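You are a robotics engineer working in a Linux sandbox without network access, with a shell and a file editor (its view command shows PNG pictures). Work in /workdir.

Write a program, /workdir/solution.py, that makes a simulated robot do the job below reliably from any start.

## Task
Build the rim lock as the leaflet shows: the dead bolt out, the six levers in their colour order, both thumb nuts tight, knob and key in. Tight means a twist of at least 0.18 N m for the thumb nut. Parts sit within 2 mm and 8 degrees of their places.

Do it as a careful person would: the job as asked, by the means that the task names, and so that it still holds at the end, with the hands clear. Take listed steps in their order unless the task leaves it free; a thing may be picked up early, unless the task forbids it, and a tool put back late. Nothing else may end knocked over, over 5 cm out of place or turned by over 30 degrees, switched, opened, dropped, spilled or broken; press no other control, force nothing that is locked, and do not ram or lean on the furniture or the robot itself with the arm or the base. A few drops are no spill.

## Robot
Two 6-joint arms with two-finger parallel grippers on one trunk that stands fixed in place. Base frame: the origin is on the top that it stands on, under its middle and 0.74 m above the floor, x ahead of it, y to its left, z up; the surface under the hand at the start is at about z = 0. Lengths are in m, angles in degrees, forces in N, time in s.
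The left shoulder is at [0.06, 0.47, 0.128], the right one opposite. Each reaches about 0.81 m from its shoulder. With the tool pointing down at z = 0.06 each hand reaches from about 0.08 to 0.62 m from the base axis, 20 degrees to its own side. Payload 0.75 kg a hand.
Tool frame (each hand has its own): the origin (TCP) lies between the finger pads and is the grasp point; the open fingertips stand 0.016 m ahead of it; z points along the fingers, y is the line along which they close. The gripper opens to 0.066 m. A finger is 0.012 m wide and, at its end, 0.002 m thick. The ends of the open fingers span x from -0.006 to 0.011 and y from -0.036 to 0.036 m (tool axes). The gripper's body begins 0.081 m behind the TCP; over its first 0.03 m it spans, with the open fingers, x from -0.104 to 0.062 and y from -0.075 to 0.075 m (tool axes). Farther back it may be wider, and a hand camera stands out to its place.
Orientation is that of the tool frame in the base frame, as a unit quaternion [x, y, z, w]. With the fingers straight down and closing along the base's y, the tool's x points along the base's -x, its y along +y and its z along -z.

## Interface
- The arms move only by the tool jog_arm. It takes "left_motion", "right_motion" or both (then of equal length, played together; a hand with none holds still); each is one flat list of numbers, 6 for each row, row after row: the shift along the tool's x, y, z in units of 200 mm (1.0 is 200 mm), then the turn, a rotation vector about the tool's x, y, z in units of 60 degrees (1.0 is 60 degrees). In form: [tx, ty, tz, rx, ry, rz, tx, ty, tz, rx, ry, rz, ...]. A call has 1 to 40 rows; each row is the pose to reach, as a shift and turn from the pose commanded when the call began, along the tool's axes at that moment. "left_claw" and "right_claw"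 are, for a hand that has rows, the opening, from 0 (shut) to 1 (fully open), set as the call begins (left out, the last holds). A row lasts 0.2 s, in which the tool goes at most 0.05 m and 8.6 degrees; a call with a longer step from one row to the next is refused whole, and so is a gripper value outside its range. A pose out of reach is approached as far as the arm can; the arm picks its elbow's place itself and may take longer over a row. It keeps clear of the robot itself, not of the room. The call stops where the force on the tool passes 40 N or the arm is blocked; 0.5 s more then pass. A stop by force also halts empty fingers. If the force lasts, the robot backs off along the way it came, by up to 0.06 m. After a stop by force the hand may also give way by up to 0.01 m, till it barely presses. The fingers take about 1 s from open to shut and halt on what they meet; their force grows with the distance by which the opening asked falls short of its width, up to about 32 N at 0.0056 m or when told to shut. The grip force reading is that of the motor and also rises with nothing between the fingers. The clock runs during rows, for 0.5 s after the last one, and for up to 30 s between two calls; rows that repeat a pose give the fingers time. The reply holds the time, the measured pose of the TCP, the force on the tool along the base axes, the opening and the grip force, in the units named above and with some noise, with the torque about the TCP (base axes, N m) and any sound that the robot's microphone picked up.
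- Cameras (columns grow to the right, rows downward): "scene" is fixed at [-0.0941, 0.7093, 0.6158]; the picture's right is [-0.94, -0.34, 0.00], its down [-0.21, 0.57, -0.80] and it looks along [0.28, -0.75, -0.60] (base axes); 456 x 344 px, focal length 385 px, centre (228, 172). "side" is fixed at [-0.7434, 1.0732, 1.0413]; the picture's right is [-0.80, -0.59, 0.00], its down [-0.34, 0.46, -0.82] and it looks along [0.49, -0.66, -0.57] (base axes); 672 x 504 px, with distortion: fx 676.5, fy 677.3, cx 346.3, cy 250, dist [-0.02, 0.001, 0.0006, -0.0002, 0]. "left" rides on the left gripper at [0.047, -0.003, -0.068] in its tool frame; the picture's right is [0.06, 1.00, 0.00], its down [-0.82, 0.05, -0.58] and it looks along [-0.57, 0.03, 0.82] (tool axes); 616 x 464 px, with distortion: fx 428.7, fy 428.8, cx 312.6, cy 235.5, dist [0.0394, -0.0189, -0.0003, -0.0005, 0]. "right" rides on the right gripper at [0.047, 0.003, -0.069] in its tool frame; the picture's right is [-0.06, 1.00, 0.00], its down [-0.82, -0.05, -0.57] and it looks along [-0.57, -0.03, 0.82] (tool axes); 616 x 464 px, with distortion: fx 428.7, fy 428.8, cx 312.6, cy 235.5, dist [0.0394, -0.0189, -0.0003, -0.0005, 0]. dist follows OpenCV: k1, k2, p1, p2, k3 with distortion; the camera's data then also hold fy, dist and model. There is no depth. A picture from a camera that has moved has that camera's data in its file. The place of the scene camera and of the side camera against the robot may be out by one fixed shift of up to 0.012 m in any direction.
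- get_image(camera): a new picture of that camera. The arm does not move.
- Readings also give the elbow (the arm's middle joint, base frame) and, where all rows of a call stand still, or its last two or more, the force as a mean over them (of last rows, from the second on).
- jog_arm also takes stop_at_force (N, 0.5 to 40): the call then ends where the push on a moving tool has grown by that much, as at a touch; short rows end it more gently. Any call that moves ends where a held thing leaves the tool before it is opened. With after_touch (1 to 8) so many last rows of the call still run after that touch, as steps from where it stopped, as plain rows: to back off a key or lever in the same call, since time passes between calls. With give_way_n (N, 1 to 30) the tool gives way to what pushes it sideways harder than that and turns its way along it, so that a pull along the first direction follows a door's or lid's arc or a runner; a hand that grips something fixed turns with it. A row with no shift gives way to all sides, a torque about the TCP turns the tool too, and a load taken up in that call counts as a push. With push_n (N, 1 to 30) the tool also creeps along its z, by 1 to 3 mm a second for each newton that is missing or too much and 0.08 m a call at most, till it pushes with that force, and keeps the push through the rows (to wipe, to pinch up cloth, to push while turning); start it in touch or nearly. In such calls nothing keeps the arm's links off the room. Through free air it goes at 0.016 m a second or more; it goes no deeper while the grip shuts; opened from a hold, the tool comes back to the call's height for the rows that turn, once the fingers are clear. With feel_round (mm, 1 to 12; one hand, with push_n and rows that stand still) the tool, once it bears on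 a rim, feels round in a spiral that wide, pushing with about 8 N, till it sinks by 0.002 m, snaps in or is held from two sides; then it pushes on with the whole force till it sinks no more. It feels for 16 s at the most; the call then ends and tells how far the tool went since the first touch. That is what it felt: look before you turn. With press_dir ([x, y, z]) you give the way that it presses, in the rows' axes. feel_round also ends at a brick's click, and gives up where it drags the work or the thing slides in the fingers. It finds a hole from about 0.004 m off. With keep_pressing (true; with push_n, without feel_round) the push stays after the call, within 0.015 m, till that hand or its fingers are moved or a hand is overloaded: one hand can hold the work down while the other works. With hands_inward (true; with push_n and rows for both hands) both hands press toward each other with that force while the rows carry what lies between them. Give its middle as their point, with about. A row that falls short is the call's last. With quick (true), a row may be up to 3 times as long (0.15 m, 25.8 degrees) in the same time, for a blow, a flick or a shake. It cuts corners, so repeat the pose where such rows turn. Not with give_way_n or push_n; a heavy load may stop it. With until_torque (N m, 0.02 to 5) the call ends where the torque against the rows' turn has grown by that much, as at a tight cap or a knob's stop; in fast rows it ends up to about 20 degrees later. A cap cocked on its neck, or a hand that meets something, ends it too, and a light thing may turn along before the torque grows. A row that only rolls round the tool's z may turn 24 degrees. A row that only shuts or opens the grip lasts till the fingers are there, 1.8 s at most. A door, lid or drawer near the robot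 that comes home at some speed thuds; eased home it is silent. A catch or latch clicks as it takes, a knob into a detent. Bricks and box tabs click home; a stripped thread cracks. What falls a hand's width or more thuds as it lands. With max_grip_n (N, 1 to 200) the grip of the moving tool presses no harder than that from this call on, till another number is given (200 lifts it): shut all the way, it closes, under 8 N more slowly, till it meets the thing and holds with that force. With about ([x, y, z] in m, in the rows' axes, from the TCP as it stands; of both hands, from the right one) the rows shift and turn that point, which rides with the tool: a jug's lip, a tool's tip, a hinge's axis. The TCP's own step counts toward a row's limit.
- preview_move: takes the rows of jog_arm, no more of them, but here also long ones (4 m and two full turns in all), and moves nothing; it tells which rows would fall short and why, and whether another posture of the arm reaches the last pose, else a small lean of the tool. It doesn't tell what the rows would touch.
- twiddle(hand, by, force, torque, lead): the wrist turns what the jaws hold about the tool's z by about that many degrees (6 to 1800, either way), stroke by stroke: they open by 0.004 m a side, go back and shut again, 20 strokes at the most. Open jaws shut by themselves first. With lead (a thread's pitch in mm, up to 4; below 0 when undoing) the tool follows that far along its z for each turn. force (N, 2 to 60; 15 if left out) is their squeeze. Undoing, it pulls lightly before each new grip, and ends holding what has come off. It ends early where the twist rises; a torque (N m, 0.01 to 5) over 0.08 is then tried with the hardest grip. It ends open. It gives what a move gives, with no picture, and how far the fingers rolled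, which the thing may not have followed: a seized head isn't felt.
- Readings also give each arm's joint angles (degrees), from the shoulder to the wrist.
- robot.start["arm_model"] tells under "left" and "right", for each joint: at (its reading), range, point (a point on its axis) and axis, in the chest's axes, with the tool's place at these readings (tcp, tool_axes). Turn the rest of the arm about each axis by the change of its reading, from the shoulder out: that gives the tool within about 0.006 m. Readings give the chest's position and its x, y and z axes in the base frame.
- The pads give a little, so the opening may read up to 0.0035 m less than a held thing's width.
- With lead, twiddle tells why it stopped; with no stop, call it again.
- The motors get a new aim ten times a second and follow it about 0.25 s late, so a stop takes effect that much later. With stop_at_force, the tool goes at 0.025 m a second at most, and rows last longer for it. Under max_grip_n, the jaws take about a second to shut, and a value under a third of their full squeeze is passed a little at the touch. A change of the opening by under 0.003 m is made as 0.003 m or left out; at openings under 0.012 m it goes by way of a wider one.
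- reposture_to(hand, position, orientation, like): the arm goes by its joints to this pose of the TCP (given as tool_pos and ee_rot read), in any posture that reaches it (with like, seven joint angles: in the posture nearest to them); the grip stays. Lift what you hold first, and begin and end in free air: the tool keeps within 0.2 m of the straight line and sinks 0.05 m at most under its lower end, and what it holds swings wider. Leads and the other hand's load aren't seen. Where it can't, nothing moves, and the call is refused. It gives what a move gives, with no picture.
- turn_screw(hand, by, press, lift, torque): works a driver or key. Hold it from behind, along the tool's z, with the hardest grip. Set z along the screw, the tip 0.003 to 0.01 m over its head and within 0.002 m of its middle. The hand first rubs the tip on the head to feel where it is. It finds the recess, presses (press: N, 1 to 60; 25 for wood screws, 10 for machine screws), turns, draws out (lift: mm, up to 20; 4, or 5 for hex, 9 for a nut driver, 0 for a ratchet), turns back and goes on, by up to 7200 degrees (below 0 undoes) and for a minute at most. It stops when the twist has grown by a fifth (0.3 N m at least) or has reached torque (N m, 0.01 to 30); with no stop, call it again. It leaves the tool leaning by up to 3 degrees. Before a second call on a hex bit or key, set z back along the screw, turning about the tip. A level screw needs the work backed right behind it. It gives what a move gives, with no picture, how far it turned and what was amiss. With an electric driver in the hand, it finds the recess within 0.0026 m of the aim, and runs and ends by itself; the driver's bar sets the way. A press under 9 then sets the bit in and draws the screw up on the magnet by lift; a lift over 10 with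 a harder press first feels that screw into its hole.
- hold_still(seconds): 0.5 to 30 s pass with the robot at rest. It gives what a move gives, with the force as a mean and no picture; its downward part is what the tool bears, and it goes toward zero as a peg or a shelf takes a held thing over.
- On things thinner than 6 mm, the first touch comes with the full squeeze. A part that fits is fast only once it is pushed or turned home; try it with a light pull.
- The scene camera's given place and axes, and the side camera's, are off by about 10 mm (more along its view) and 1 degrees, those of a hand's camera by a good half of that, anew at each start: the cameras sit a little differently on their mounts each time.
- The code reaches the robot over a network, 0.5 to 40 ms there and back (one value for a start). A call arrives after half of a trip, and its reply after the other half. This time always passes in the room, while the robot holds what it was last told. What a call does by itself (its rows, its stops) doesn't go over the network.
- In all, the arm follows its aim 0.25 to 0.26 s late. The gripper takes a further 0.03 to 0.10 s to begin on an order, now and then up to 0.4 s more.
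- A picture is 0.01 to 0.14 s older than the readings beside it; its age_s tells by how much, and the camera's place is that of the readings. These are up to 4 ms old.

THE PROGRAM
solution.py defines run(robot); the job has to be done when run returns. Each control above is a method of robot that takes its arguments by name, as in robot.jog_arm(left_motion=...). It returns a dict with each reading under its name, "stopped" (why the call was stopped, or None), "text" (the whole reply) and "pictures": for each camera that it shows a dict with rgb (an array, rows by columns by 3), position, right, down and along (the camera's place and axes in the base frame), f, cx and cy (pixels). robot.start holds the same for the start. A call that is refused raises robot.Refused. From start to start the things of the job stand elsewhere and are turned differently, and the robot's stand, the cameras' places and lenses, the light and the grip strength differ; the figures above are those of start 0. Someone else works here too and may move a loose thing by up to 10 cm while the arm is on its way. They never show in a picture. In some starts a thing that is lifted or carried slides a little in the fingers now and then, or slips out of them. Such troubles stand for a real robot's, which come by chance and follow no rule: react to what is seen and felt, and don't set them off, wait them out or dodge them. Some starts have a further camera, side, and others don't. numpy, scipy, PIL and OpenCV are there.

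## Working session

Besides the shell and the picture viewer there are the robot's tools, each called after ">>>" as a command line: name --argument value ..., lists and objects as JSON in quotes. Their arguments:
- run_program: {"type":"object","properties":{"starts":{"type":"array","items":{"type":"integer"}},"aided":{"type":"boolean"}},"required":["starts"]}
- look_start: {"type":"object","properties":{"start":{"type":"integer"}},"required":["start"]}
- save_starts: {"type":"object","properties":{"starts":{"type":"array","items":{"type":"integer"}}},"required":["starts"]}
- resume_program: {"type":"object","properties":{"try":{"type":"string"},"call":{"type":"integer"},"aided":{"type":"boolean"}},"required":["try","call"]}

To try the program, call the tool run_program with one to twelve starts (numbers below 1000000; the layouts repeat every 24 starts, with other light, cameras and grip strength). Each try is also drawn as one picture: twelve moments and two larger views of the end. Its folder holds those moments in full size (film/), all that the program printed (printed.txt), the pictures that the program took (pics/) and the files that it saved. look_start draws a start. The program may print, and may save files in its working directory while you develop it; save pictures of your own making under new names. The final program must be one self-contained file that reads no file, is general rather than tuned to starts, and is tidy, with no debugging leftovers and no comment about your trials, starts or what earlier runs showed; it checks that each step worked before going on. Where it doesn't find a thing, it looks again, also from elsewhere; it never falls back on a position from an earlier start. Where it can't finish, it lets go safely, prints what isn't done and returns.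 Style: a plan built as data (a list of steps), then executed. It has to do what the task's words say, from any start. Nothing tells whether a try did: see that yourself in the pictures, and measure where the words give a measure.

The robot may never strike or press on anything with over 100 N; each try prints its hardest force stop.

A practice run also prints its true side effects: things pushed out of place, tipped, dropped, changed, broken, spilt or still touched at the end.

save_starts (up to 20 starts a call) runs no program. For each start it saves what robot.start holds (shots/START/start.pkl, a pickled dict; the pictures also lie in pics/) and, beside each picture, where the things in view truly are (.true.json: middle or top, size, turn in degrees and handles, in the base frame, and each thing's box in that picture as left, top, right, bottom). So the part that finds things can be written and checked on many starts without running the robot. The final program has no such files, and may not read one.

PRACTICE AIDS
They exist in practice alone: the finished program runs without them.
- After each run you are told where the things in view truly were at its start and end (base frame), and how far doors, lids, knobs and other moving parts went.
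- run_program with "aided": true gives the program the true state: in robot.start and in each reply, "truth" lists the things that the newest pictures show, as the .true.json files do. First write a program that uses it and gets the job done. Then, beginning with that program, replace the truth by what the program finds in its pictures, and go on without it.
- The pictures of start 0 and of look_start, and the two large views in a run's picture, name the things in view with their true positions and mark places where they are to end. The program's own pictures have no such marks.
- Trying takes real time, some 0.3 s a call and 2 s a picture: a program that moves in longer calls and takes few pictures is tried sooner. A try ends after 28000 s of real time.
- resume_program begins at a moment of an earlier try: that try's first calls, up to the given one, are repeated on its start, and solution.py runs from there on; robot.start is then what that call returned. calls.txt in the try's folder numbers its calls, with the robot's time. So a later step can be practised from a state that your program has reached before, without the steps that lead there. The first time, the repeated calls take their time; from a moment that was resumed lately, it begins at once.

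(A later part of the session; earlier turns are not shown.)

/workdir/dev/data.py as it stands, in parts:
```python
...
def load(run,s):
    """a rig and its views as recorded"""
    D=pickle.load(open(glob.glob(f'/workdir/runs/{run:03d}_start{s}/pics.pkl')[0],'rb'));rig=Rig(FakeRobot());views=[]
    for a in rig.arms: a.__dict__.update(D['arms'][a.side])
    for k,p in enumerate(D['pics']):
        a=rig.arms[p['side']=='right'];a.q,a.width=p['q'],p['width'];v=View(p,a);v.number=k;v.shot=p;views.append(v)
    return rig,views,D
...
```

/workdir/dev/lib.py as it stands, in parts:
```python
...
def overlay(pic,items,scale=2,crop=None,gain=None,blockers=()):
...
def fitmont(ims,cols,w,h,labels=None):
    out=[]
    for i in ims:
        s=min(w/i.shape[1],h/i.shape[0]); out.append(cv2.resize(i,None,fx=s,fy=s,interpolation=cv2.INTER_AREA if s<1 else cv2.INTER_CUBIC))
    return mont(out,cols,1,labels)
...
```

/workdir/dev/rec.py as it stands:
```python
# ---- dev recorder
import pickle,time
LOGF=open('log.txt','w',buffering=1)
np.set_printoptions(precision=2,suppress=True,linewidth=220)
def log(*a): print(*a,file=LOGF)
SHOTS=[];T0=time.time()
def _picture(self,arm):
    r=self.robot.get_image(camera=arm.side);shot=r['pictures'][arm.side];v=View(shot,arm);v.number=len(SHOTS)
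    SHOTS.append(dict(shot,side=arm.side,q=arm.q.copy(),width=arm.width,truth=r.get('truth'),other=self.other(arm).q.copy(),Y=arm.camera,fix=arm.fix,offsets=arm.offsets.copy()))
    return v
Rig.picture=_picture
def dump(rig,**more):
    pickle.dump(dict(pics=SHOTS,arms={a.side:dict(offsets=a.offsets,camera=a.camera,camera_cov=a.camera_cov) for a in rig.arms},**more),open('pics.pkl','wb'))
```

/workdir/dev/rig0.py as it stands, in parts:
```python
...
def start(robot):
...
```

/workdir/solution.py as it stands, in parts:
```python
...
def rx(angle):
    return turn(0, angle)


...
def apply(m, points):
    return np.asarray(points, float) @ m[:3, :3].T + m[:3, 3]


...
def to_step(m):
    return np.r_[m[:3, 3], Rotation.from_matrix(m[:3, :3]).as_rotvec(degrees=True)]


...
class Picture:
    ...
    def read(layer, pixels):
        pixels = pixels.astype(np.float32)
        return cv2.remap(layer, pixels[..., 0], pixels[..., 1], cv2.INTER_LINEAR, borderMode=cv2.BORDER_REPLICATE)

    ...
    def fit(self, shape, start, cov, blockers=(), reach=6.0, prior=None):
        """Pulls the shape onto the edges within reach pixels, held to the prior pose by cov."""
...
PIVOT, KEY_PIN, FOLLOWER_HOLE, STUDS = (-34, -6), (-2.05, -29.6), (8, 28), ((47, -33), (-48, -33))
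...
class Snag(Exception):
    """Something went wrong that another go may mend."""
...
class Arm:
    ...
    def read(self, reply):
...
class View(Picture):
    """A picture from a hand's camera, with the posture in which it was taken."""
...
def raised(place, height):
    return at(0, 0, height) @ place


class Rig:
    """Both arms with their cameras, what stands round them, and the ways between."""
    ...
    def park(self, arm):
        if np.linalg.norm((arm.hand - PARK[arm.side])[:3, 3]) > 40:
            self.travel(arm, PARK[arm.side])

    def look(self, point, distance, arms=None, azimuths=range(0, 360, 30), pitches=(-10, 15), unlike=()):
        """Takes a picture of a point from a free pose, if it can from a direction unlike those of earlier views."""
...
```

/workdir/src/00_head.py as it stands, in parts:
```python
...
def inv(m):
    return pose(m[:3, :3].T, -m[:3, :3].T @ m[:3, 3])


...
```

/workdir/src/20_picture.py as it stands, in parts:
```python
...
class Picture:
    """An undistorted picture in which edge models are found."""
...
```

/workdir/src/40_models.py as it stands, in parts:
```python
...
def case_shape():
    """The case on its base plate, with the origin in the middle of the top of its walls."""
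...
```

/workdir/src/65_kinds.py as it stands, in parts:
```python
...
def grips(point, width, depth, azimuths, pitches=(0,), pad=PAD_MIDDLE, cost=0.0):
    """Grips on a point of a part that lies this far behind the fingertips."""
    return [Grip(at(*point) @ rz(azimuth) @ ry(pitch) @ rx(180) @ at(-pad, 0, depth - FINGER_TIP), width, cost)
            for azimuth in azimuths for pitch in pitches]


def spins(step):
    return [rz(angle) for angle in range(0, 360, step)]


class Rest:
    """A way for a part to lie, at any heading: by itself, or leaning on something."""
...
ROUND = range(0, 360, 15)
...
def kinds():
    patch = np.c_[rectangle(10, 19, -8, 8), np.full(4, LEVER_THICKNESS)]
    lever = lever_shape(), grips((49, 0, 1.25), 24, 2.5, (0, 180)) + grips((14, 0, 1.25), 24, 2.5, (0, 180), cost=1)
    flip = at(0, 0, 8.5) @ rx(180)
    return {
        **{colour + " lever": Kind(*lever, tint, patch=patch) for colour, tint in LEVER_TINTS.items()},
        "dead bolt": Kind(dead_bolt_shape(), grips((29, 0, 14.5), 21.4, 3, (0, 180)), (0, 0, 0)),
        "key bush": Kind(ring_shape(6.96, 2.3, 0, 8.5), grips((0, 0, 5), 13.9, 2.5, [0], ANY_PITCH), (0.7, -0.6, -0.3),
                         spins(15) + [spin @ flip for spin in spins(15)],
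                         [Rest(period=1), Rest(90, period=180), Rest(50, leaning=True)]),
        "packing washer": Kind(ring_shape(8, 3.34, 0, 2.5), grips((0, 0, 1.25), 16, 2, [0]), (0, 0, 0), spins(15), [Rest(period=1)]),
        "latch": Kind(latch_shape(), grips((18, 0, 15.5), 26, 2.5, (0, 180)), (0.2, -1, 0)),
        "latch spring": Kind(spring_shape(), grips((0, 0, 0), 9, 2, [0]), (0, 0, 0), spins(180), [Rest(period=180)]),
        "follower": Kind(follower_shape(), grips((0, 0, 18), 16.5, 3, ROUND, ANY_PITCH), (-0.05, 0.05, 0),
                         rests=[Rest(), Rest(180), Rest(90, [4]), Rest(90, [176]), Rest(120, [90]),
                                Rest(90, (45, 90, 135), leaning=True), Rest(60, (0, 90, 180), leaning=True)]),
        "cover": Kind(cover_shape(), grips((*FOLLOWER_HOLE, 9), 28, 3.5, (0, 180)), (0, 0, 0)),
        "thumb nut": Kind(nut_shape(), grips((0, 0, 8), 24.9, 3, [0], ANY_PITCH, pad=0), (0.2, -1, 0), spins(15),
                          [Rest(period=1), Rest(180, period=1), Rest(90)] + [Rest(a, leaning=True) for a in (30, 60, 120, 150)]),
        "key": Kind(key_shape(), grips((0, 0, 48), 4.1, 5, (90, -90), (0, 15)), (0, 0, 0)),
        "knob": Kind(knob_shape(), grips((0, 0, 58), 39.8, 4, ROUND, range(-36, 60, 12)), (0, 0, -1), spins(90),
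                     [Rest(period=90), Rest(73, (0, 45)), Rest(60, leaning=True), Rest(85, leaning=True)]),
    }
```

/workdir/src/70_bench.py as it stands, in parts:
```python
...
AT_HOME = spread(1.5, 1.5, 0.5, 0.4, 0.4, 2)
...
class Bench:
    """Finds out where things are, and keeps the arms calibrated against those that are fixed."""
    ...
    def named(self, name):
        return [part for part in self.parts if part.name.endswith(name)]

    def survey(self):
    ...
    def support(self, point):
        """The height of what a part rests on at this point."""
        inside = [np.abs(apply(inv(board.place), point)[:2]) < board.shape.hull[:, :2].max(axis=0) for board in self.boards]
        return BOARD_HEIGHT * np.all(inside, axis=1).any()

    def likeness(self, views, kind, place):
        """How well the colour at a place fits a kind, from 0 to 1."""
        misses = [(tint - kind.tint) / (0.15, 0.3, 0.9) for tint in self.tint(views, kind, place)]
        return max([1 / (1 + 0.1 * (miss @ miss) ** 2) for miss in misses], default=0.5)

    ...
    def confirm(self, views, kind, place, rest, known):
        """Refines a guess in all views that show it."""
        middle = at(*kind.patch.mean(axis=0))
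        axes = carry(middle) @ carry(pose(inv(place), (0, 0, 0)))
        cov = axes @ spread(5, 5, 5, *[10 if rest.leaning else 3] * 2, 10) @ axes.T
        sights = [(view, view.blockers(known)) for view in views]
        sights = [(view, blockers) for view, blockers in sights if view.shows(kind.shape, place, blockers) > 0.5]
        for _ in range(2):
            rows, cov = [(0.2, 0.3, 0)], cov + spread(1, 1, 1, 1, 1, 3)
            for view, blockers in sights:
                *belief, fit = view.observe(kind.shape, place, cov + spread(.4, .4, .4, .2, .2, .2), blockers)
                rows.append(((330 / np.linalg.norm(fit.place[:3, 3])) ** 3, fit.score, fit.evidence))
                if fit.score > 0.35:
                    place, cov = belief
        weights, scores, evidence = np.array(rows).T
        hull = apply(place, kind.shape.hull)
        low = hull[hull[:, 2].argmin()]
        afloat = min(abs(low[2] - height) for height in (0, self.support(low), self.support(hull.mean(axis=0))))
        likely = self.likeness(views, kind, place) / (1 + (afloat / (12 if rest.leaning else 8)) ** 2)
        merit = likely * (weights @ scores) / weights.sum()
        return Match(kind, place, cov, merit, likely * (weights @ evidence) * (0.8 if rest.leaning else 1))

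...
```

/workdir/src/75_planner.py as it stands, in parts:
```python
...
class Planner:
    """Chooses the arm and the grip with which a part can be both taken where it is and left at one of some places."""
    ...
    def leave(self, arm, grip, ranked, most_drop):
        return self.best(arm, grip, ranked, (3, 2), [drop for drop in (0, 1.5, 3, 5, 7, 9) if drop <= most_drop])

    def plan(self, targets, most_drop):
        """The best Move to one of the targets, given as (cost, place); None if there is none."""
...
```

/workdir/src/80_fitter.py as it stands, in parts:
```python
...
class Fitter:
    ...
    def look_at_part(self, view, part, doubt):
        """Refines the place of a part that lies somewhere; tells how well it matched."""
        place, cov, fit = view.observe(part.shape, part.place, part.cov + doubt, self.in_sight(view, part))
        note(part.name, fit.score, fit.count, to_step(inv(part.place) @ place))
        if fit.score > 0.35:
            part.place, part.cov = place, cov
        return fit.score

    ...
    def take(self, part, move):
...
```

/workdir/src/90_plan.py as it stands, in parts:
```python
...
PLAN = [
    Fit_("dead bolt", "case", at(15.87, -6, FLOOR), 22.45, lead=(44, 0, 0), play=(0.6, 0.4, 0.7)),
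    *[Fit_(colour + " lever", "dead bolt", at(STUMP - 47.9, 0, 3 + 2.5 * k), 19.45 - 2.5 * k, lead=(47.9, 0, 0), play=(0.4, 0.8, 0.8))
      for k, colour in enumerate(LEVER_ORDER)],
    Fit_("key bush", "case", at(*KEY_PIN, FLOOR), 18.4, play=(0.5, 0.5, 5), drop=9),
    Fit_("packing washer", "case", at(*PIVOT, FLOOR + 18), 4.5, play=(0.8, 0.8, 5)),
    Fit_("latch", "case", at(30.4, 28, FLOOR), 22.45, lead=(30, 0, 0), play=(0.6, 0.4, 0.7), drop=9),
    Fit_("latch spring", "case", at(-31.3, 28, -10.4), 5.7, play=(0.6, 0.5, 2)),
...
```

```bash
cd /workdir && python3 - <<'EOF'
import re
def sub(f,a,b):
    s=open(f).read();assert s.count(a)==1,(f,a,s.count(a));open(f,'w').write(s.replace(a,b))
sub('src/65_kinds.py','grips((18, 0, 15.5), 26, 2.5, (0, 180))','grips((15, 0, 16), 26, 2.2, (0, 180))')
sub('src/65_kinds.py','''grips((0, 0, 0), 9, 2, [0]), (0, 0, 0), spins(180), [Rest(period=180)]),''','''grips((0, 0, 0), 9, 2, [0]), (0, 0, 0),
                             [spin @ rx(roll) for spin in spins(180) for roll in (0, -12, 12)], [Rest(period=180)]),''')
sub('src/65_kinds.py','''grips((*FOLLOWER_HOLE, 9), 28, 3.5, (0, 180)), (0, 0, 0)),''','''[grip for a in ROUND for grip in grips((*FOLLOWER_HOLE, 9), 28, 3.5, [a],
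                                                                           cost=3 * abs(np.sin(np.radians(a))))], (0, 0, 0)),''')
sub('src/75_planner.py','(0, 1.5, 3, 5, 7, 9)','(0, 1.5, 3, 5, 7, 9.5)')
sub('src/90_plan.py','play=(0.6, 0.4, 0.7), drop=9','play=(0.6, 0.4, 0.7), drop=10')
sub('src/70_bench.py','''        likely = self.likeness(views, kind, place) / (1 + (afloat / (12 if rest.leaning else 8)) ** 2)
''','''        likely = self.likeness(views, kind, place) / (1 + (afloat / (12 if rest.leaning else 8)) ** 2)
''')
EOF
cat > src/95_run.py <<'EOF'


class Builder(Fitter):
    def inspect(self, part):
        """Looks at a loose part from close by."""
        views = []
        for _ in range(2):
            view = self.rig.look(apply(part.place, part.kind.patch).mean(axis=0), 130 + part.kind.size, unlike=views)
            if view:
                views.append(view)
                self.look_at_part(view, part, ARM_DOUBT)
        self.bench.bed(part)

    def carry_out(self, step):
        part = next(part for part in self.bench.parts if part.name == step.name and not part.fitted)
        if part.place is None:
            raise Snag(f"the {part.name} was not found")
        if part.cov is not AT_HOME:
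            self.inspect(part)
        base = self.bench.case if step.on == "case" else self.bench.named(step.on)[0]
        move = Planner(self.rig, part).plan([(0, base.place @ step.seat @ twin) for twin in part.kind.twins], step.drop)
        if move is None:
            raise Snag(f"there is no way to move the {part.name}")
        note("move", move.arm.side, move.cost, move.take.opening, move.leave.opening, move.leave.drop, to_step(move.grip.place))
        self.take(part, move)
        self.fit(step, part, move)
        part.fitted = True
EOF
python3 - <<'EOF'
def sub(f,a,b):
    s=open(f).read();assert s.count(a)==1,(f,a,s.count(a));open(f,'w').write(s.replace(a,b))
sub('/workdir/src/70_bench.py','''    def likeness(self''','''    def bed(self, part):
        """Lets a part that seems to float or to be sunk a little rest on what is under it."""
        hull = apply(part.place, part.shape.hull)
        afloat = hull[:, 2].min() - np.array([0, self.support(hull.mean(axis=0))])
        part.place = raised(part.place, -np.clip(afloat[np.abs(afloat).argmin()], -5, 3))

    def likeness(self''')
EOF
cat > dev/x_run.py <<'EOF'
import os,traceback
CALLS=[0]
class Counted:
    def __init__(s,r): s._r=r;s.start=r.start;s.Refused=r.Refused;s.last=r.start
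    def __getattr__(s,n):
        f=getattr(s._r,n)
        def g(**k):
            CALLS[0]+=1;r=f(**k);s.last=r
            if n not in('jog_arm','get_image','reposture_to') or r.get('stopped'): log('   call',CALLS[0],n,r.get('text','')[:600].replace('\n',' | '))
            return r
        return g
def note(*w): log(f'[{CALLS[0]} p{len(SHOTS)-1}]',*[round(float(x),2) if isinstance(x,(float,np.floating)) else x for x in w])
def state(rig,bench):
    idx={t:i for i,t in enumerate(rig.things)}
    return dict(calls=CALLS[0],cruise=rig.cruise,things=[(t.place,getattr(t,'cov',None),getattr(t,'cov',None) is AT_HOME,getattr(t,'fitted',None)) for t in rig.things],
      arms=[{k:(idx.get(v) if k=='held' else v.copy() if isinstance(v,np.ndarray) else v) for k,v in a.__dict__.items() if k!='rig'} for a in rig.arms],
      grey=[bench.grey.get(a) for a in rig.arms],sightings=[(rig.arms.index(a),q,idx[t],h,i) for a,q,t,h,i in bench.sightings])
def restore(rig,bench,S):
    CALLS[0]=S['calls'];rig.cruise=S['cruise']
    for t,(p,c,home,f) in zip(rig.things,S['things']):
        t.place=p
        if f is not None: t.cov,t.fitted=AT_HOME if home else c,f
    for a,d,g in zip(rig.arms,S['arms'],S['grey']):
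        a.__dict__.update(d);a.held=None if d['held'] is None else rig.things[d['held']];bench.grey[a]=g
    bench.sightings=[(rig.arms[a],q,rig.things[t],h,i) for a,q,t,h,i in S['sightings']]
def _picture(self,arm):
    r=self.robot.get_image(camera=arm.side);shot=r['pictures'][arm.side];v=View(shot,arm);v.number=len(SHOTS)
    SHOTS.append(dict(shot,side=arm.side,q=arm.q.copy(),width=arm.width,truth=r.get('truth'),Y=arm.camera,cam=v.camera,call=CALLS[0],held=arm.held and (arm.held.name,arm.in_hand),places=[(t.name,t.place) for t in self.things]))
    return v
Rig.picture=_picture
def run(robot):
    robot=Counted(robot);rig=Rig(robot);bench=Bench(rig,[s.name for s in PLAN]);b=Builder(rig,bench);first=0
    try:
        if RESUME:
            first=RESUME[1];restore(rig,bench,pickle.load(open(f'/workdir/runs/{RESUME[0]}/state{first}.pkl','rb')))
        else:
            bench.survey()
            for t in rig.things[1:]: log(t.name,None if t.place is None else to_step(t.place))
        for k,step in list(enumerate(PLAN))[first:LAST]:
            pickle.dump(state(rig,bench),open(f'state{k}.pkl','wb'))
            log(f'==== step {k} {step.name} call {CALLS[0]} time {robot.last["time_s"]} cpu {time.process_time():.0f} real {time.time()-T0:.0f}')
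            b.carry_out(step)
        k=min(LAST,len(PLAN));pickle.dump(state(rig,bench),open(f'state{k}.pkl','wb'));log('==== step',k,'call',CALLS[0])
        for arm in rig.arms: rig.park(arm)
    except Exception:
        log(traceback.format_exc())
    finally:
        dump(rig);log('cpu',time.process_time(),'real',time.time()-T0)
EOF
cat > mk.sh <<'EOF'
#!/bin/bash
# mk.sh LAST [run step]
cd /workdir
cat src/*.py dev/rec.py dev/x_run.py > solution.py
echo "LAST=$1" >> solution.py
if [ -n "$2" ]; then echo "RESUME=('$2',$3)" >> solution.py; grep "==== step $3 " runs/$2/log.txt; else echo "RESUME=None" >> solution.py; fi
python3 -c "import ast;ast.parse(open('solution.py').read())"
EOF
chmod +x mk.sh; ./mk.sh 3
```

```text
(no output)
```

>>> run_program --starts '[0]' --aided true

```text
start 0: the program ran to its end; ended at 130 s after 65 calls; force stops 0; side effects: none; picture: runs/014_start0/film.png
truly, at the start (base frame, m): dead bolt middle [0.041, -0.192, 0.031], turned -94.0 degrees; red-marked lever middle [0.099, 0.195, 0.021], turned -79.0 degrees; white-marked lever middle [0.024, 0.28, 0.021], turned -79.0 degrees; blue-marked lever middle [0.156, 0.206, 0.021], turned -79.0 degrees; black-marked lever middle [0.081, 0.291, 0.021], turned -79.0 degrees; green-marked lever middle [0.042, 0.184, 0.021], turned -79.0 degrees; purple-marked lever middle [0.137, 0.302, 0.021], turned -79.0 degrees; key bush middle [0.262, -0.268, 0.017], turned 88.0 degrees; latch bolt middle [0.097, -0.197, 0.029], turned -94.0 degrees; knob follower middle [0.132, -0.358, 0.012], turned 155.0 degrees; latch spring middle [0.035, -0.298, 0.016], turned 176.0 degrees; rim lock cover middle [0.276, 0.269, 0.03], turned -86.0 degrees; door knob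 middle [0.263, -0.068, 0.034], turned -87.0 degrees; pipe key middle [0.157, -0.23, 0.042], turned -94.0 degrees; thumb nut middle [0.239, -0.138, 0.007], turned 15.0 degrees; thumb nut middle [0.194, -0.426, 0.007], turned -40.0 degrees
truly, at the end (base frame, m): dead bolt middle [0.041, -0.192, 0.031], turned -94.0 degrees; red-marked lever middle [0.099, 0.195, 0.021], turned -79.0 degrees; white-marked lever middle [0.024, 0.28, 0.021], turned -79.0 degrees; blue-marked lever middle [0.156, 0.206, 0.021], turned -79.0 degrees; black-marked lever middle [0.081, 0.291, 0.021], turned -79.0 degrees; green-marked lever middle [0.042, 0.184, 0.021], turned -79.0 degrees; purple-marked lever middle [0.137, 0.302, 0.021], turned -79.0 degrees; key bush middle [0.262, -0.268, 0.017], turned 88.0 degrees; latch bolt middle [0.097, -0.197, 0.029], turned -94.0 degrees; knob follower middle [0.132, -0.358, 0.012], turned 155.0 degrees; latch spring middle [0.035, -0.298, 0.016], turned 176.0 degrees; rim lock cover middle [0.276, 0.269, 0.03], turned -86.0 degrees; door knob middle [0.263, -0.068, 0.034], turned -87.0 degrees; pipe key middle [0.157, -0.23, 0.042], turned -94.0 degrees; thumb nut middle [0.239, -0.138, 0.007], turned 15.0 degrees; thumb nut middle [0.194, -0.426, 0.007], turned -40.0 degrees
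```

```bash
cd /workdir && cat runs/014_start0/log.txt
```

```text
case [182.86  -7.68  32.     0.     0.   -89.29]
leaflet [384.79 -25.41   0.     0.     0.   -87.77]
parts board [  97.26 -229.4    12.     -0.     -0.    -93.02]
lever board [ 86.56 234.26  12.     0.     0.   -78.26]
cover block [272.32 272.29  12.     0.     0.   -85.28]
peg strip [ 293.96 -231.13   12.      0.      0.     89.74]
dead bolt [  43.19 -191.39   20.     -0.     -0.    -93.02]
red lever [ 90.6  214.77  20.     0.     0.   -78.26]
white lever [ 14.14 298.67  20.     0.     0.   -78.26]
blue lever [147.2  226.53  20.     0.     0.   -78.26]
black lever [ 70.73 310.43  20.     0.     0.   -78.26]
green lever [ 34.01 203.02  20.     0.     0.   -78.26]
purple lever [127.32 322.19  20.     0.     0.   -78.26]
key bush [ 265.78 -264.21   10.09   -1.02   -4.5    -0.3 ]
packing washer [ 155.92 -294.38   20.     -0.     -0.    -93.02]
latch [  99.07 -195.24   20.     -0.     -0.    -93.02]
latch spring [  37.6  -297.35   16.5    -0.     -0.    -93.02]
follower [ 132.67 -354.07    2.44    0.38    1.71  155.61]
cover [272.32 272.29  22.     0.     0.   -85.28]
thumb nut [ 198.96 -423.9    -0.73    0.33   -1.08    2.56]
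thumb nut [ 240.76 -135.25   -1.08   -0.29   -1.     -2.94]
key [ 159.45 -227.47   12.     -0.     -0.    -93.02]
knob [263.29 -64.5   -0.41  -0.23  -0.06  -4.21]
Traceback (most recent call last):
  File "solution.py", line 1694, in run
    log(f'==== step {k} {step.name} call {CALLS[0]} time {robot.last["time_s"]} cpu {time.process_time():.0f} real {time.time()-T0:.0f}')
                                                          ~~~~~~~~~~^^^^^^^^^^
KeyError: 'time_s'

cpu 28.092308948 real 92.65279603004456
```

```bash
cd /workdir && python3 -c "
import pickle;print(pickle.load(open('shots/0/start.pkl','rb')).keys())"; sed -i 's/ time {robot.last\["time_s"\]}//' dev/x_run.py; ./mk.sh 3 014_start0 0; tail -2 runs/014_start0/calls.txt; ls runs/014_start0
```

```text
dict_keys(['stopped', 'text', 'time_s', 'left_tool_pos', 'left_ee_rot', 'left_contact_force', 'left_wrist_torque', 'left_grip_width', 'left_gripper_force', 'left_joint angles', 'left_elbow', 'right_tool_pos', 'right_ee_rot', 'right_contact_force', 'right_wrist_torque', 'right_grip_width', 'right_gripper_force', 'right_joint angles', 'right_elbow', 'chest position', 'chest axes', 'pictures', 'arm_model'])
64 130.4 s jog_arm
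65 130.4 s get_image
calls.txt
film
film.png
log.txt
pics
pics.pkl
printed.txt
solution.py
state0.pkl
```

>>> resume_program --try "014_start0" --call 65 --aided true

```text
start 0: the program ran to its end; ended at 258 s after 88 calls; force stops 0; side effects: none; picture: runs/015_start0/film.png
truly, at the start (base frame, m): dead bolt middle [0.041, -0.192, 0.031], turned -94.0 degrees; red-marked lever middle [0.099, 0.195, 0.021], turned -79.0 degrees; white-marked lever middle [0.024, 0.28, 0.021], turned -79.0 degrees; blue-marked lever middle [0.156, 0.206, 0.021], turned -79.0 degrees; black-marked lever middle [0.081, 0.291, 0.021], turned -79.0 degrees; green-marked lever middle [0.042, 0.184, 0.021], turned -79.0 degrees; purple-marked lever middle [0.137, 0.302, 0.021], turned -79.0 degrees; key bush middle [0.262, -0.268, 0.017], turned 88.0 degrees; latch bolt middle [0.097, -0.197, 0.029], turned -94.0 degrees; knob follower middle [0.132, -0.358, 0.012], turned 155.0 degrees; latch spring middle [0.035, -0.298, 0.016], turned 176.0 degrees; rim lock cover middle [0.276, 0.269, 0.03], turned -86.0 degrees; door knob middle [0.263, -0.068, 0.034], turned -87.0 degrees; pipe key middle [0.157, -0.23, 0.042], turned -94.0 degrees; thumb nut middle [0.239, -0.138, 0.007], turned 15.0 degrees; thumb nut middle [0.194, -0.426, 0.007], turned -40.0 degrees
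truly, at the end (base frame, m): dead bolt middle [0.177, -0.026, 0.022], turned -90.0 degrees; red-marked lever middle [0.179, 0.005, 0.015], turned -91.0 degrees; white-marked lever middle [0.179, 0.005, 0.018], turned -91.0 degrees; blue-marked lever middle [0.156, 0.206, 0.021], turned -79.0 degrees; black-marked lever middle [0.081, 0.291, 0.021], turned -79.0 degrees; green-marked lever middle [0.042, 0.184, 0.021], turned -79.0 degrees; purple-marked lever middle [0.137, 0.302, 0.021], turned -79.0 degrees; key bush middle [0.262, -0.268, 0.017], turned 88.0 degrees; latch bolt middle [0.097, -0.197, 0.029], turned -94.0 degrees; knob follower middle [0.132, -0.358, 0.012], turned 155.0 degrees; latch spring middle [0.035, -0.298, 0.017], turned 176.0 degrees; rim lock cover middle [0.276, 0.269, 0.03], turned -86.0 degrees; door knob middle [0.263, -0.068, 0.034], turned -87.0 degrees; pipe key middle [0.157, -0.23, 0.042], turned -94.0 degrees; thumb nut middle [0.239, -0.138, 0.007], turned 15.0 degrees; thumb nut middle [0.194, -0.426, 0.007], turned -40.0 degrees
```

```bash
cd /workdir && cat runs/015_start0/log.txt; cat runs/015_start0/calls.txt | tail -5
```

```text
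==== step 0 dead bolt call 65 cpu 1 real 61
[65 p-1] move right 1.6 35.4 25.4 0 [ 25.4   0.   27.9 180.    0.    0. ]
[70 p0] dead bolt 0.8 430 [ 0.28  0.07 -0.46  0.04  0.09 -0.02]
[75 p0] before grip [ 0.24  0.29 -0.47 -0.07 -0.36  0.11]
[77 p0] after grip [-0.11  0.39 -0.47 -0.09 -0.47  0.11] 21.4
[78 p0] lifted 21.4 [ 0.1 -0.1 -4.1]
[80 p1] case 0.6 720 [-0.09 -0.2   0.26  0.15  0.03 -0.01]
[80 p1] in hand 0.77 388 [ 0.24  0.11  0.23 -0.48  0.03  0.12]
[88 p1] over [  0.16  -0.63 -24.06   0.65   0.03  -0.03]
[89 p1]   lower 0 [ -0.07  -0.26 -22.93   0.57  -0.24  -0.08] [0.6 1.3 4.2]
[90 p1]   lower 0 [  0.08  -0.29 -22.71   0.56  -0.28  -0.08] [0.2 2.8 5.8]
[92 p1]   lower 1 [ -0.04  -0.21 -21.2    0.43  -0.83  -0.14] [ 0.3  1.9 -0.8]
[93 p1]   lower 0 [ -0.37  -0.27 -19.52   0.47  -0.66  -0.13] [-0.3 -0.6 -1.5]
[94 p1]   lower 0 [  0.97  -0.55 -18.35   0.4   -0.93  -0.13] [-0.3  0.6  0. ]
[95 p1]   lower 0 [ -0.05   0.23 -12.3    0.69  -0.28  -0.1 ] [-0.3 -1.7 -1.1]
[96 p1]   lower 0 [-0.61  0.14 -6.04  0.53 -0.79 -0.07] [ 0.7  3.3 -0.8]
[97 p1]   lower 0 [ 0.21 -0.28 -1.39  0.44 -0.81 -0.16] [ 0.3 -1.4 -0.8]
[98 p1]   lower 0 [-0.44  0.01  0.01  0.52 -0.83 -0.06] [ 0.6  1.7 -0.3]
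[102 p2] case 0.54 859 [ 0.37 -0.2  -0.2   0.09 -0.02 -0.08]
[102 p2] dead bolt 0.77 422 [ 0.68 -0.36  0.42 -0.26  0.05 -0.06]
==== step 1 red lever call 102 cpu 2 real 100
[102 p2] move left 0.42 38 30 1.5 [ 52.6   -0.    15.15   0.   180.     0.  ]
[106 p3] red lever 0.95 130 [-0.34 -0.53 -0.32 -0.07  0.19 -0.08]
[109 p3] before grip [-0.28  0.58  0.15 -0.09 -0.16  0.17]
[111 p3] after grip [-0.08  0.16  0.1  -0.   -0.14 -0.4 ] 22.5
[112 p3] lifted 22.5 [-0.1  0.1 -2.5]
[114 p4] case 0.63 217 [ 0.41 -0.73  0.42 -0.05  0.16 -0.15]
[114 p4] dead bolt 0.75 118 [-0.52  0.27 -0.01 -0.    0.01  0.16]
[114 p4] in hand 0.88 115 [ 0.08 -0.14  0.24 -0.1   0.19  0.41]
[115 p4] over [  0.79   0.19 -21.83  -0.08  -0.58   0.3 ]
[116 p4]   lower 0 [  0.38   0.21 -17.53  -0.11  -0.14   0.07] [ 1.6 -2.8  1. ]
[117 p4]   lower 0 [  0.21  -0.24 -14.79  -0.34   0.08   0.14] [ 0.7 -2.7  1.1]
[118 p4]   lower 0 [ 1.13 -0.34 -6.68 -0.46  0.56  0.11] [-0.6 -4.8  0.4]
[119 p4]   lower 0 [-0.35 -0.42 -1.65 -0.41  0.77  0.06] [0.1 1.5 1.8]
[123 p5] case 0.67 261 [ 0.08  0.24 -0.08  0.01 -0.02 -0.02]
[123 p5] red lever 0.93 125 [-0.35  0.55  0.07  0.63  0.27  0.  ]
==== step 2 white lever call 123 cpu 2 real 131
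[123 p5] move left 0.3 38 30 0 [ 52.6   -0.    15.15   0.   180.     0.  ]
[126 p6] white lever 0.83 127 [-0.28 -0.59  0.11 -0.01  0.38 -0.06]
[129 p6] before grip [-0.66 -0.9  -0.06  0.17 -0.6   0.17]
[131 p6] after grip [-0.24 -0.5   0.98  0.09 -0.34  0.1 ] 22.9
[132 p6] lifted 22.9 [-1.3 -0.6 -2.6]
[134 p7] case 0.62 247 [ 0.52 -0.24  0.33 -0.12  0.1  -0.11]
[134 p7] dead bolt 0.73 120 [-0.12  0.02  0.02  0.03  0.03 -0.13]
[134 p7] in hand 0.87 115 [ 0.22 -0.02 -0.05 -0.    0.28 -0.53]
[142 p7] over [  0.62  -0.37 -18.67   0.65   0.35  -0.08]
[143 p7]   lower 0 [  0.05   0.08 -15.27   0.66   0.78  -0.12] [ 0.4 -3.  -0.3]
[144 p7]   lower 0 [ -0.12  -0.09 -13.94   0.62   0.94  -0.14] [ 0.9 -1.   0.6]
[145 p7]   lower 0 [  0.49   0.15 -10.2    0.59   1.07  -0.13] [ 0.9 -2.5 -1. ]
[146 p7]   lower 0 [ 0.23 -0.2  -6.61  0.53  0.93 -0.11] [-1.   1.6  0.4]
[147 p7]   lower 0 [-0.14  0.19 -3.3   0.57  1.05 -0.12] [-0.7 -0.4  2.9]
[148 p7]   lower 0 [ 0.47  0.07 -0.6   0.46  1.12 -0.08] [ 1.5 -4.7  1.8]
[152 p8] case 0.64 285 [-0.7  -0.2   0.11  0.01 -0.01 -0.18]
[152 p8] white lever 0.85 133 [-0.4   0.04  0.31  0.19  0.61 -0.35]
==== step 3 call 152
cpu 3.148658817 real 175.40254306793213
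149 249.4 s jog_arm
150 251.2 s jog_arm
151 253.5 s jog_arm
152 253.6 s get_image
153 257.7 s jog_arm
```

View /workdir/runs/015_start0/film.png

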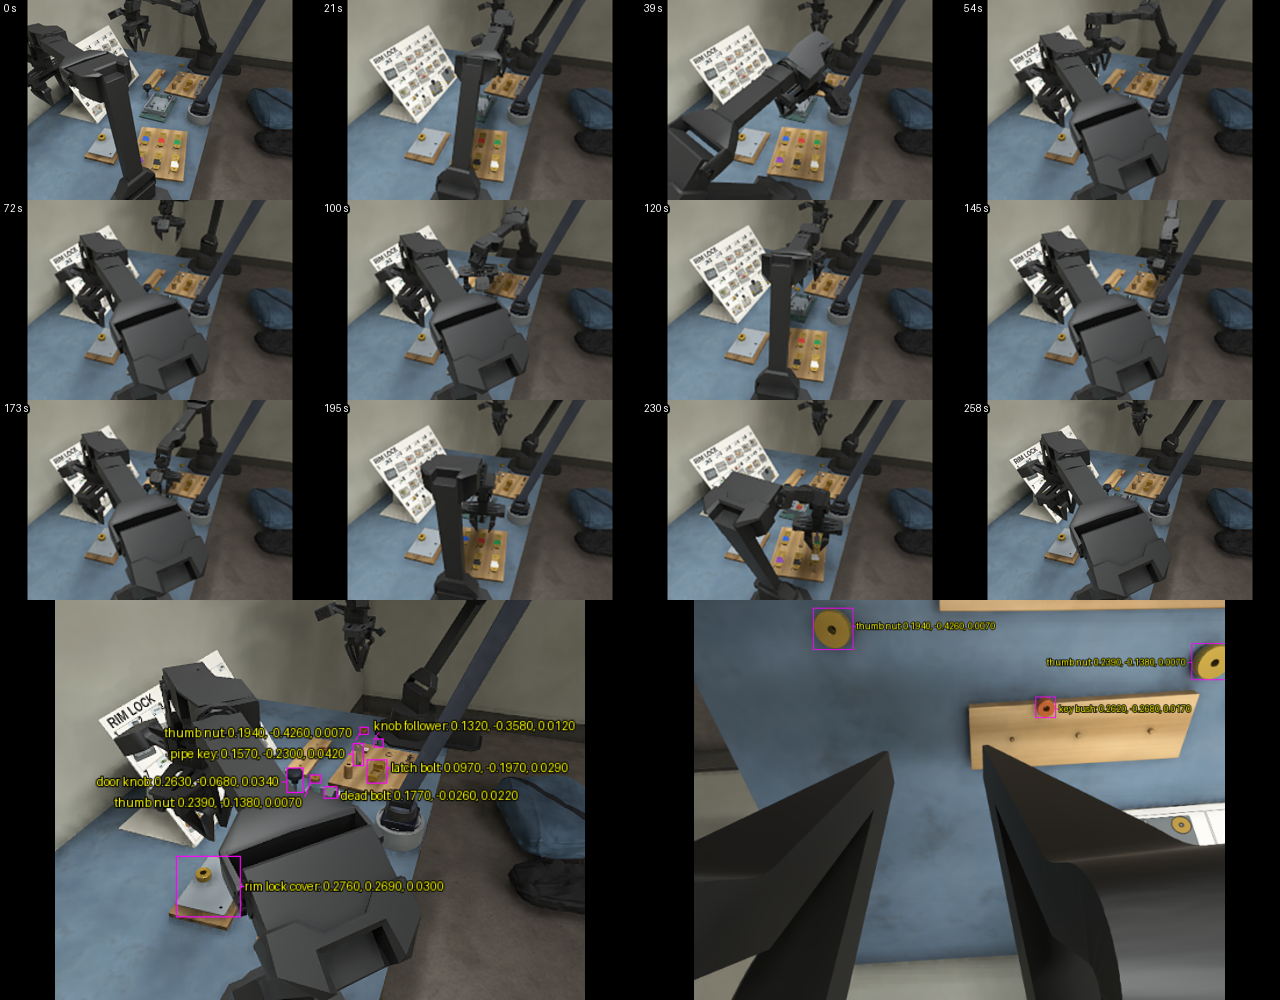

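```bash
cd /workdir && cat > dev/pv.py <<'EOF'
# pv.py run idx... : pictures of a run with believed places overlaid (append r for raw)
exec(open('/workdir/dev/data.py').read())
K=kinds();D=pickle.load(open(glob.glob(f'/workdir/runs/{sys.argv[1]}*/pics.pkl')[0],'rb'));ims=[];lab=[]
for a in sys.argv[2:]:
    k=int(a.rstrip('rzo'));p=D['pics'][k];pic=Picture(p);items=[]
    if 'o' in a:
        items=[(K[n].shape if n in K else case_shape(),inv(p['cam'])@M) for n,M in p['places'] if M is not None and (n in K or n=='case') and not(p['held'] and p['held'][0]==n) and np.linalg.norm((inv(p['cam'])@M)[:3,3])<250]
        if p['held']: items.append((K[p['held'][0]].shape,inv(p['Y'])@p['held'][1]))
    ims.append(overlay(pic,items,2,(130,40,490,312) if 'z' in a else None));lab.append(a)
n=len(ims);cols=1 if n==1 else 2 if n<=4 else 3;w=1500//cols if n>1 else 1100
cv2.imwrite('/workdir/tmp/a.png',fitmont(ims,cols,w,w*3//4,lab))
EOF
python3 dev/pv.py 015 0 1 2 4 5 8; ./mk.sh 14 015_start0 3
```

```text
==== step 3 call 152
```

View /workdir/tmp/a.png

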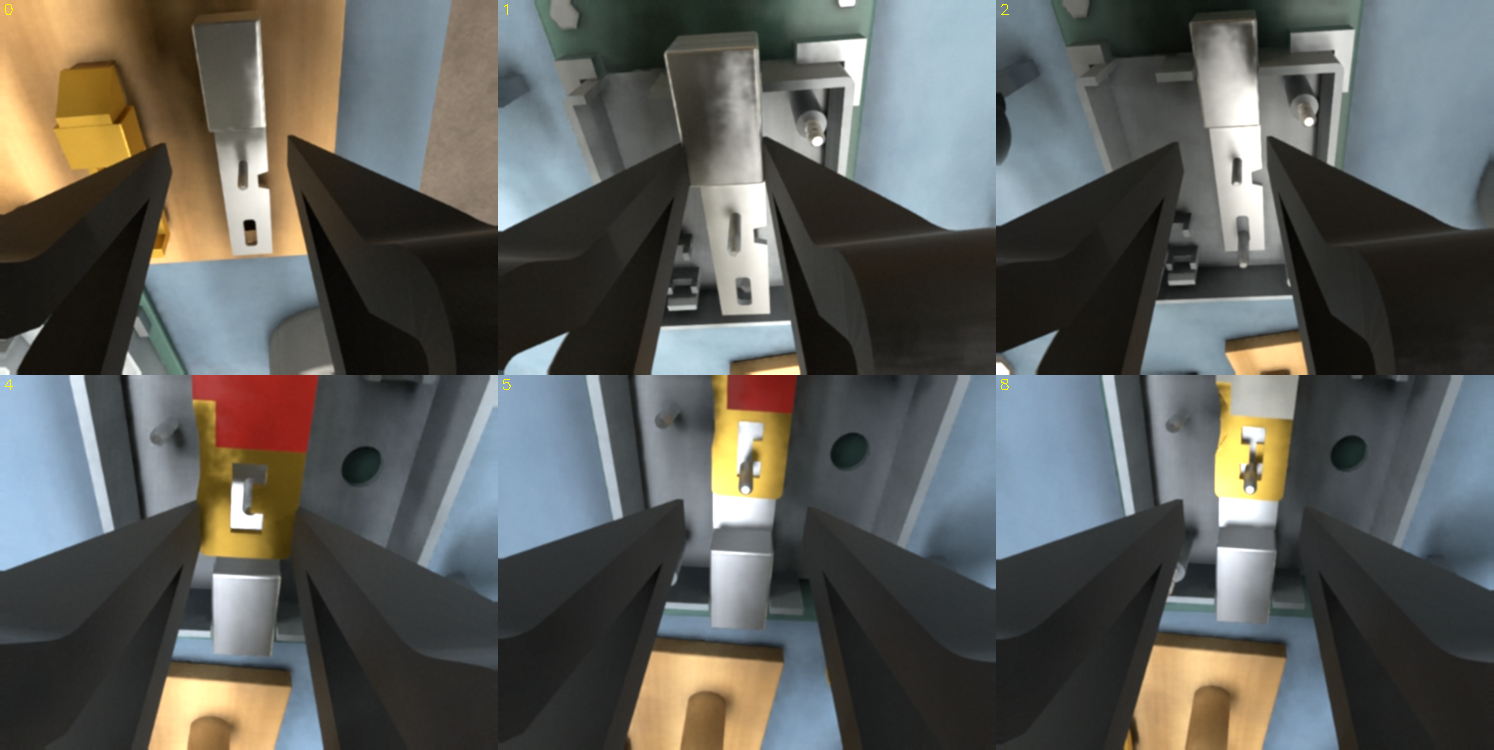

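>>> resume_program --try "015_start0" --call 152 --aided true

```text
start 0: the program ran to its end; ended at 735 s after 317 calls; force stops 0; side effects: none; picture: runs/016_start0/film.png
truly, at the start (base frame, m): dead bolt middle [0.041, -0.192, 0.031], turned -94.0 degrees; red-marked lever middle [0.099, 0.195, 0.021], turned -79.0 degrees; white-marked lever middle [0.024, 0.28, 0.021], turned -79.0 degrees; blue-marked lever middle [0.156, 0.206, 0.021], turned -79.0 degrees; black-marked lever middle [0.081, 0.291, 0.021], turned -79.0 degrees; green-marked lever middle [0.042, 0.184, 0.021], turned -79.0 degrees; purple-marked lever middle [0.137, 0.302, 0.021], turned -79.0 degrees; key bush middle [0.262, -0.268, 0.017], turned 88.0 degrees; latch bolt middle [0.097, -0.197, 0.029], turned -94.0 degrees; knob follower middle [0.132, -0.358, 0.012], turned 155.0 degrees; latch spring middle [0.035, -0.298, 0.016], turned 176.0 degrees; rim lock cover middle [0.276, 0.269, 0.03], turned -86.0 degrees; door knob middle [0.263, -0.068, 0.034], turned -87.0 degrees; pipe key middle [0.157, -0.23, 0.042], turned -94.0 degrees; thumb nut middle [0.239, -0.138, 0.007], turned 15.0 degrees; thumb nut middle [0.194, -0.426, 0.007], turned -40.0 degrees
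truly, at the end (base frame, m): dead bolt middle [0.177, -0.026, 0.022], turned -90.0 degrees; red-marked lever middle [0.18, 0.005, 0.015], turned -89.0 degrees; white-marked lever middle [0.18, 0.005, 0.018], turned -88.0 degrees; blue-marked lever middle [0.18, 0.005, 0.02], turned -88.0 degrees; black-marked lever middle [0.18, 0.005, 0.022], turned -89.0 degrees; green-marked lever middle [0.18, 0.005, 0.025], turned -89.0 degrees; purple-marked lever middle [0.179, 0.005, 0.027], turned -90.0 degrees; key bush middle [0.154, -0.008, 0.016], turned -115.0 degrees; latch bolt middle [0.211, -0.039, 0.02], turned -90.0 degrees; knob follower middle [0.211, -0.014, 0.021], turned -90.0 degrees; latch spring middle [0.212, 0.021, 0.023], turned 180.0 degrees; rim lock cover middle [0.183, -0.009, 0.041], turned -90.0 degrees; door knob middle [0.263, -0.068, 0.034], turned -87.0 degrees; pipe key middle [0.157, -0.23, 0.042], turned -94.0 degrees; thumb nut middle [0.239, -0.138, 0.007], turned 15.0 degrees; thumb nut middle [0.194, -0.426, 0.007], turned -40.0 degrees
```

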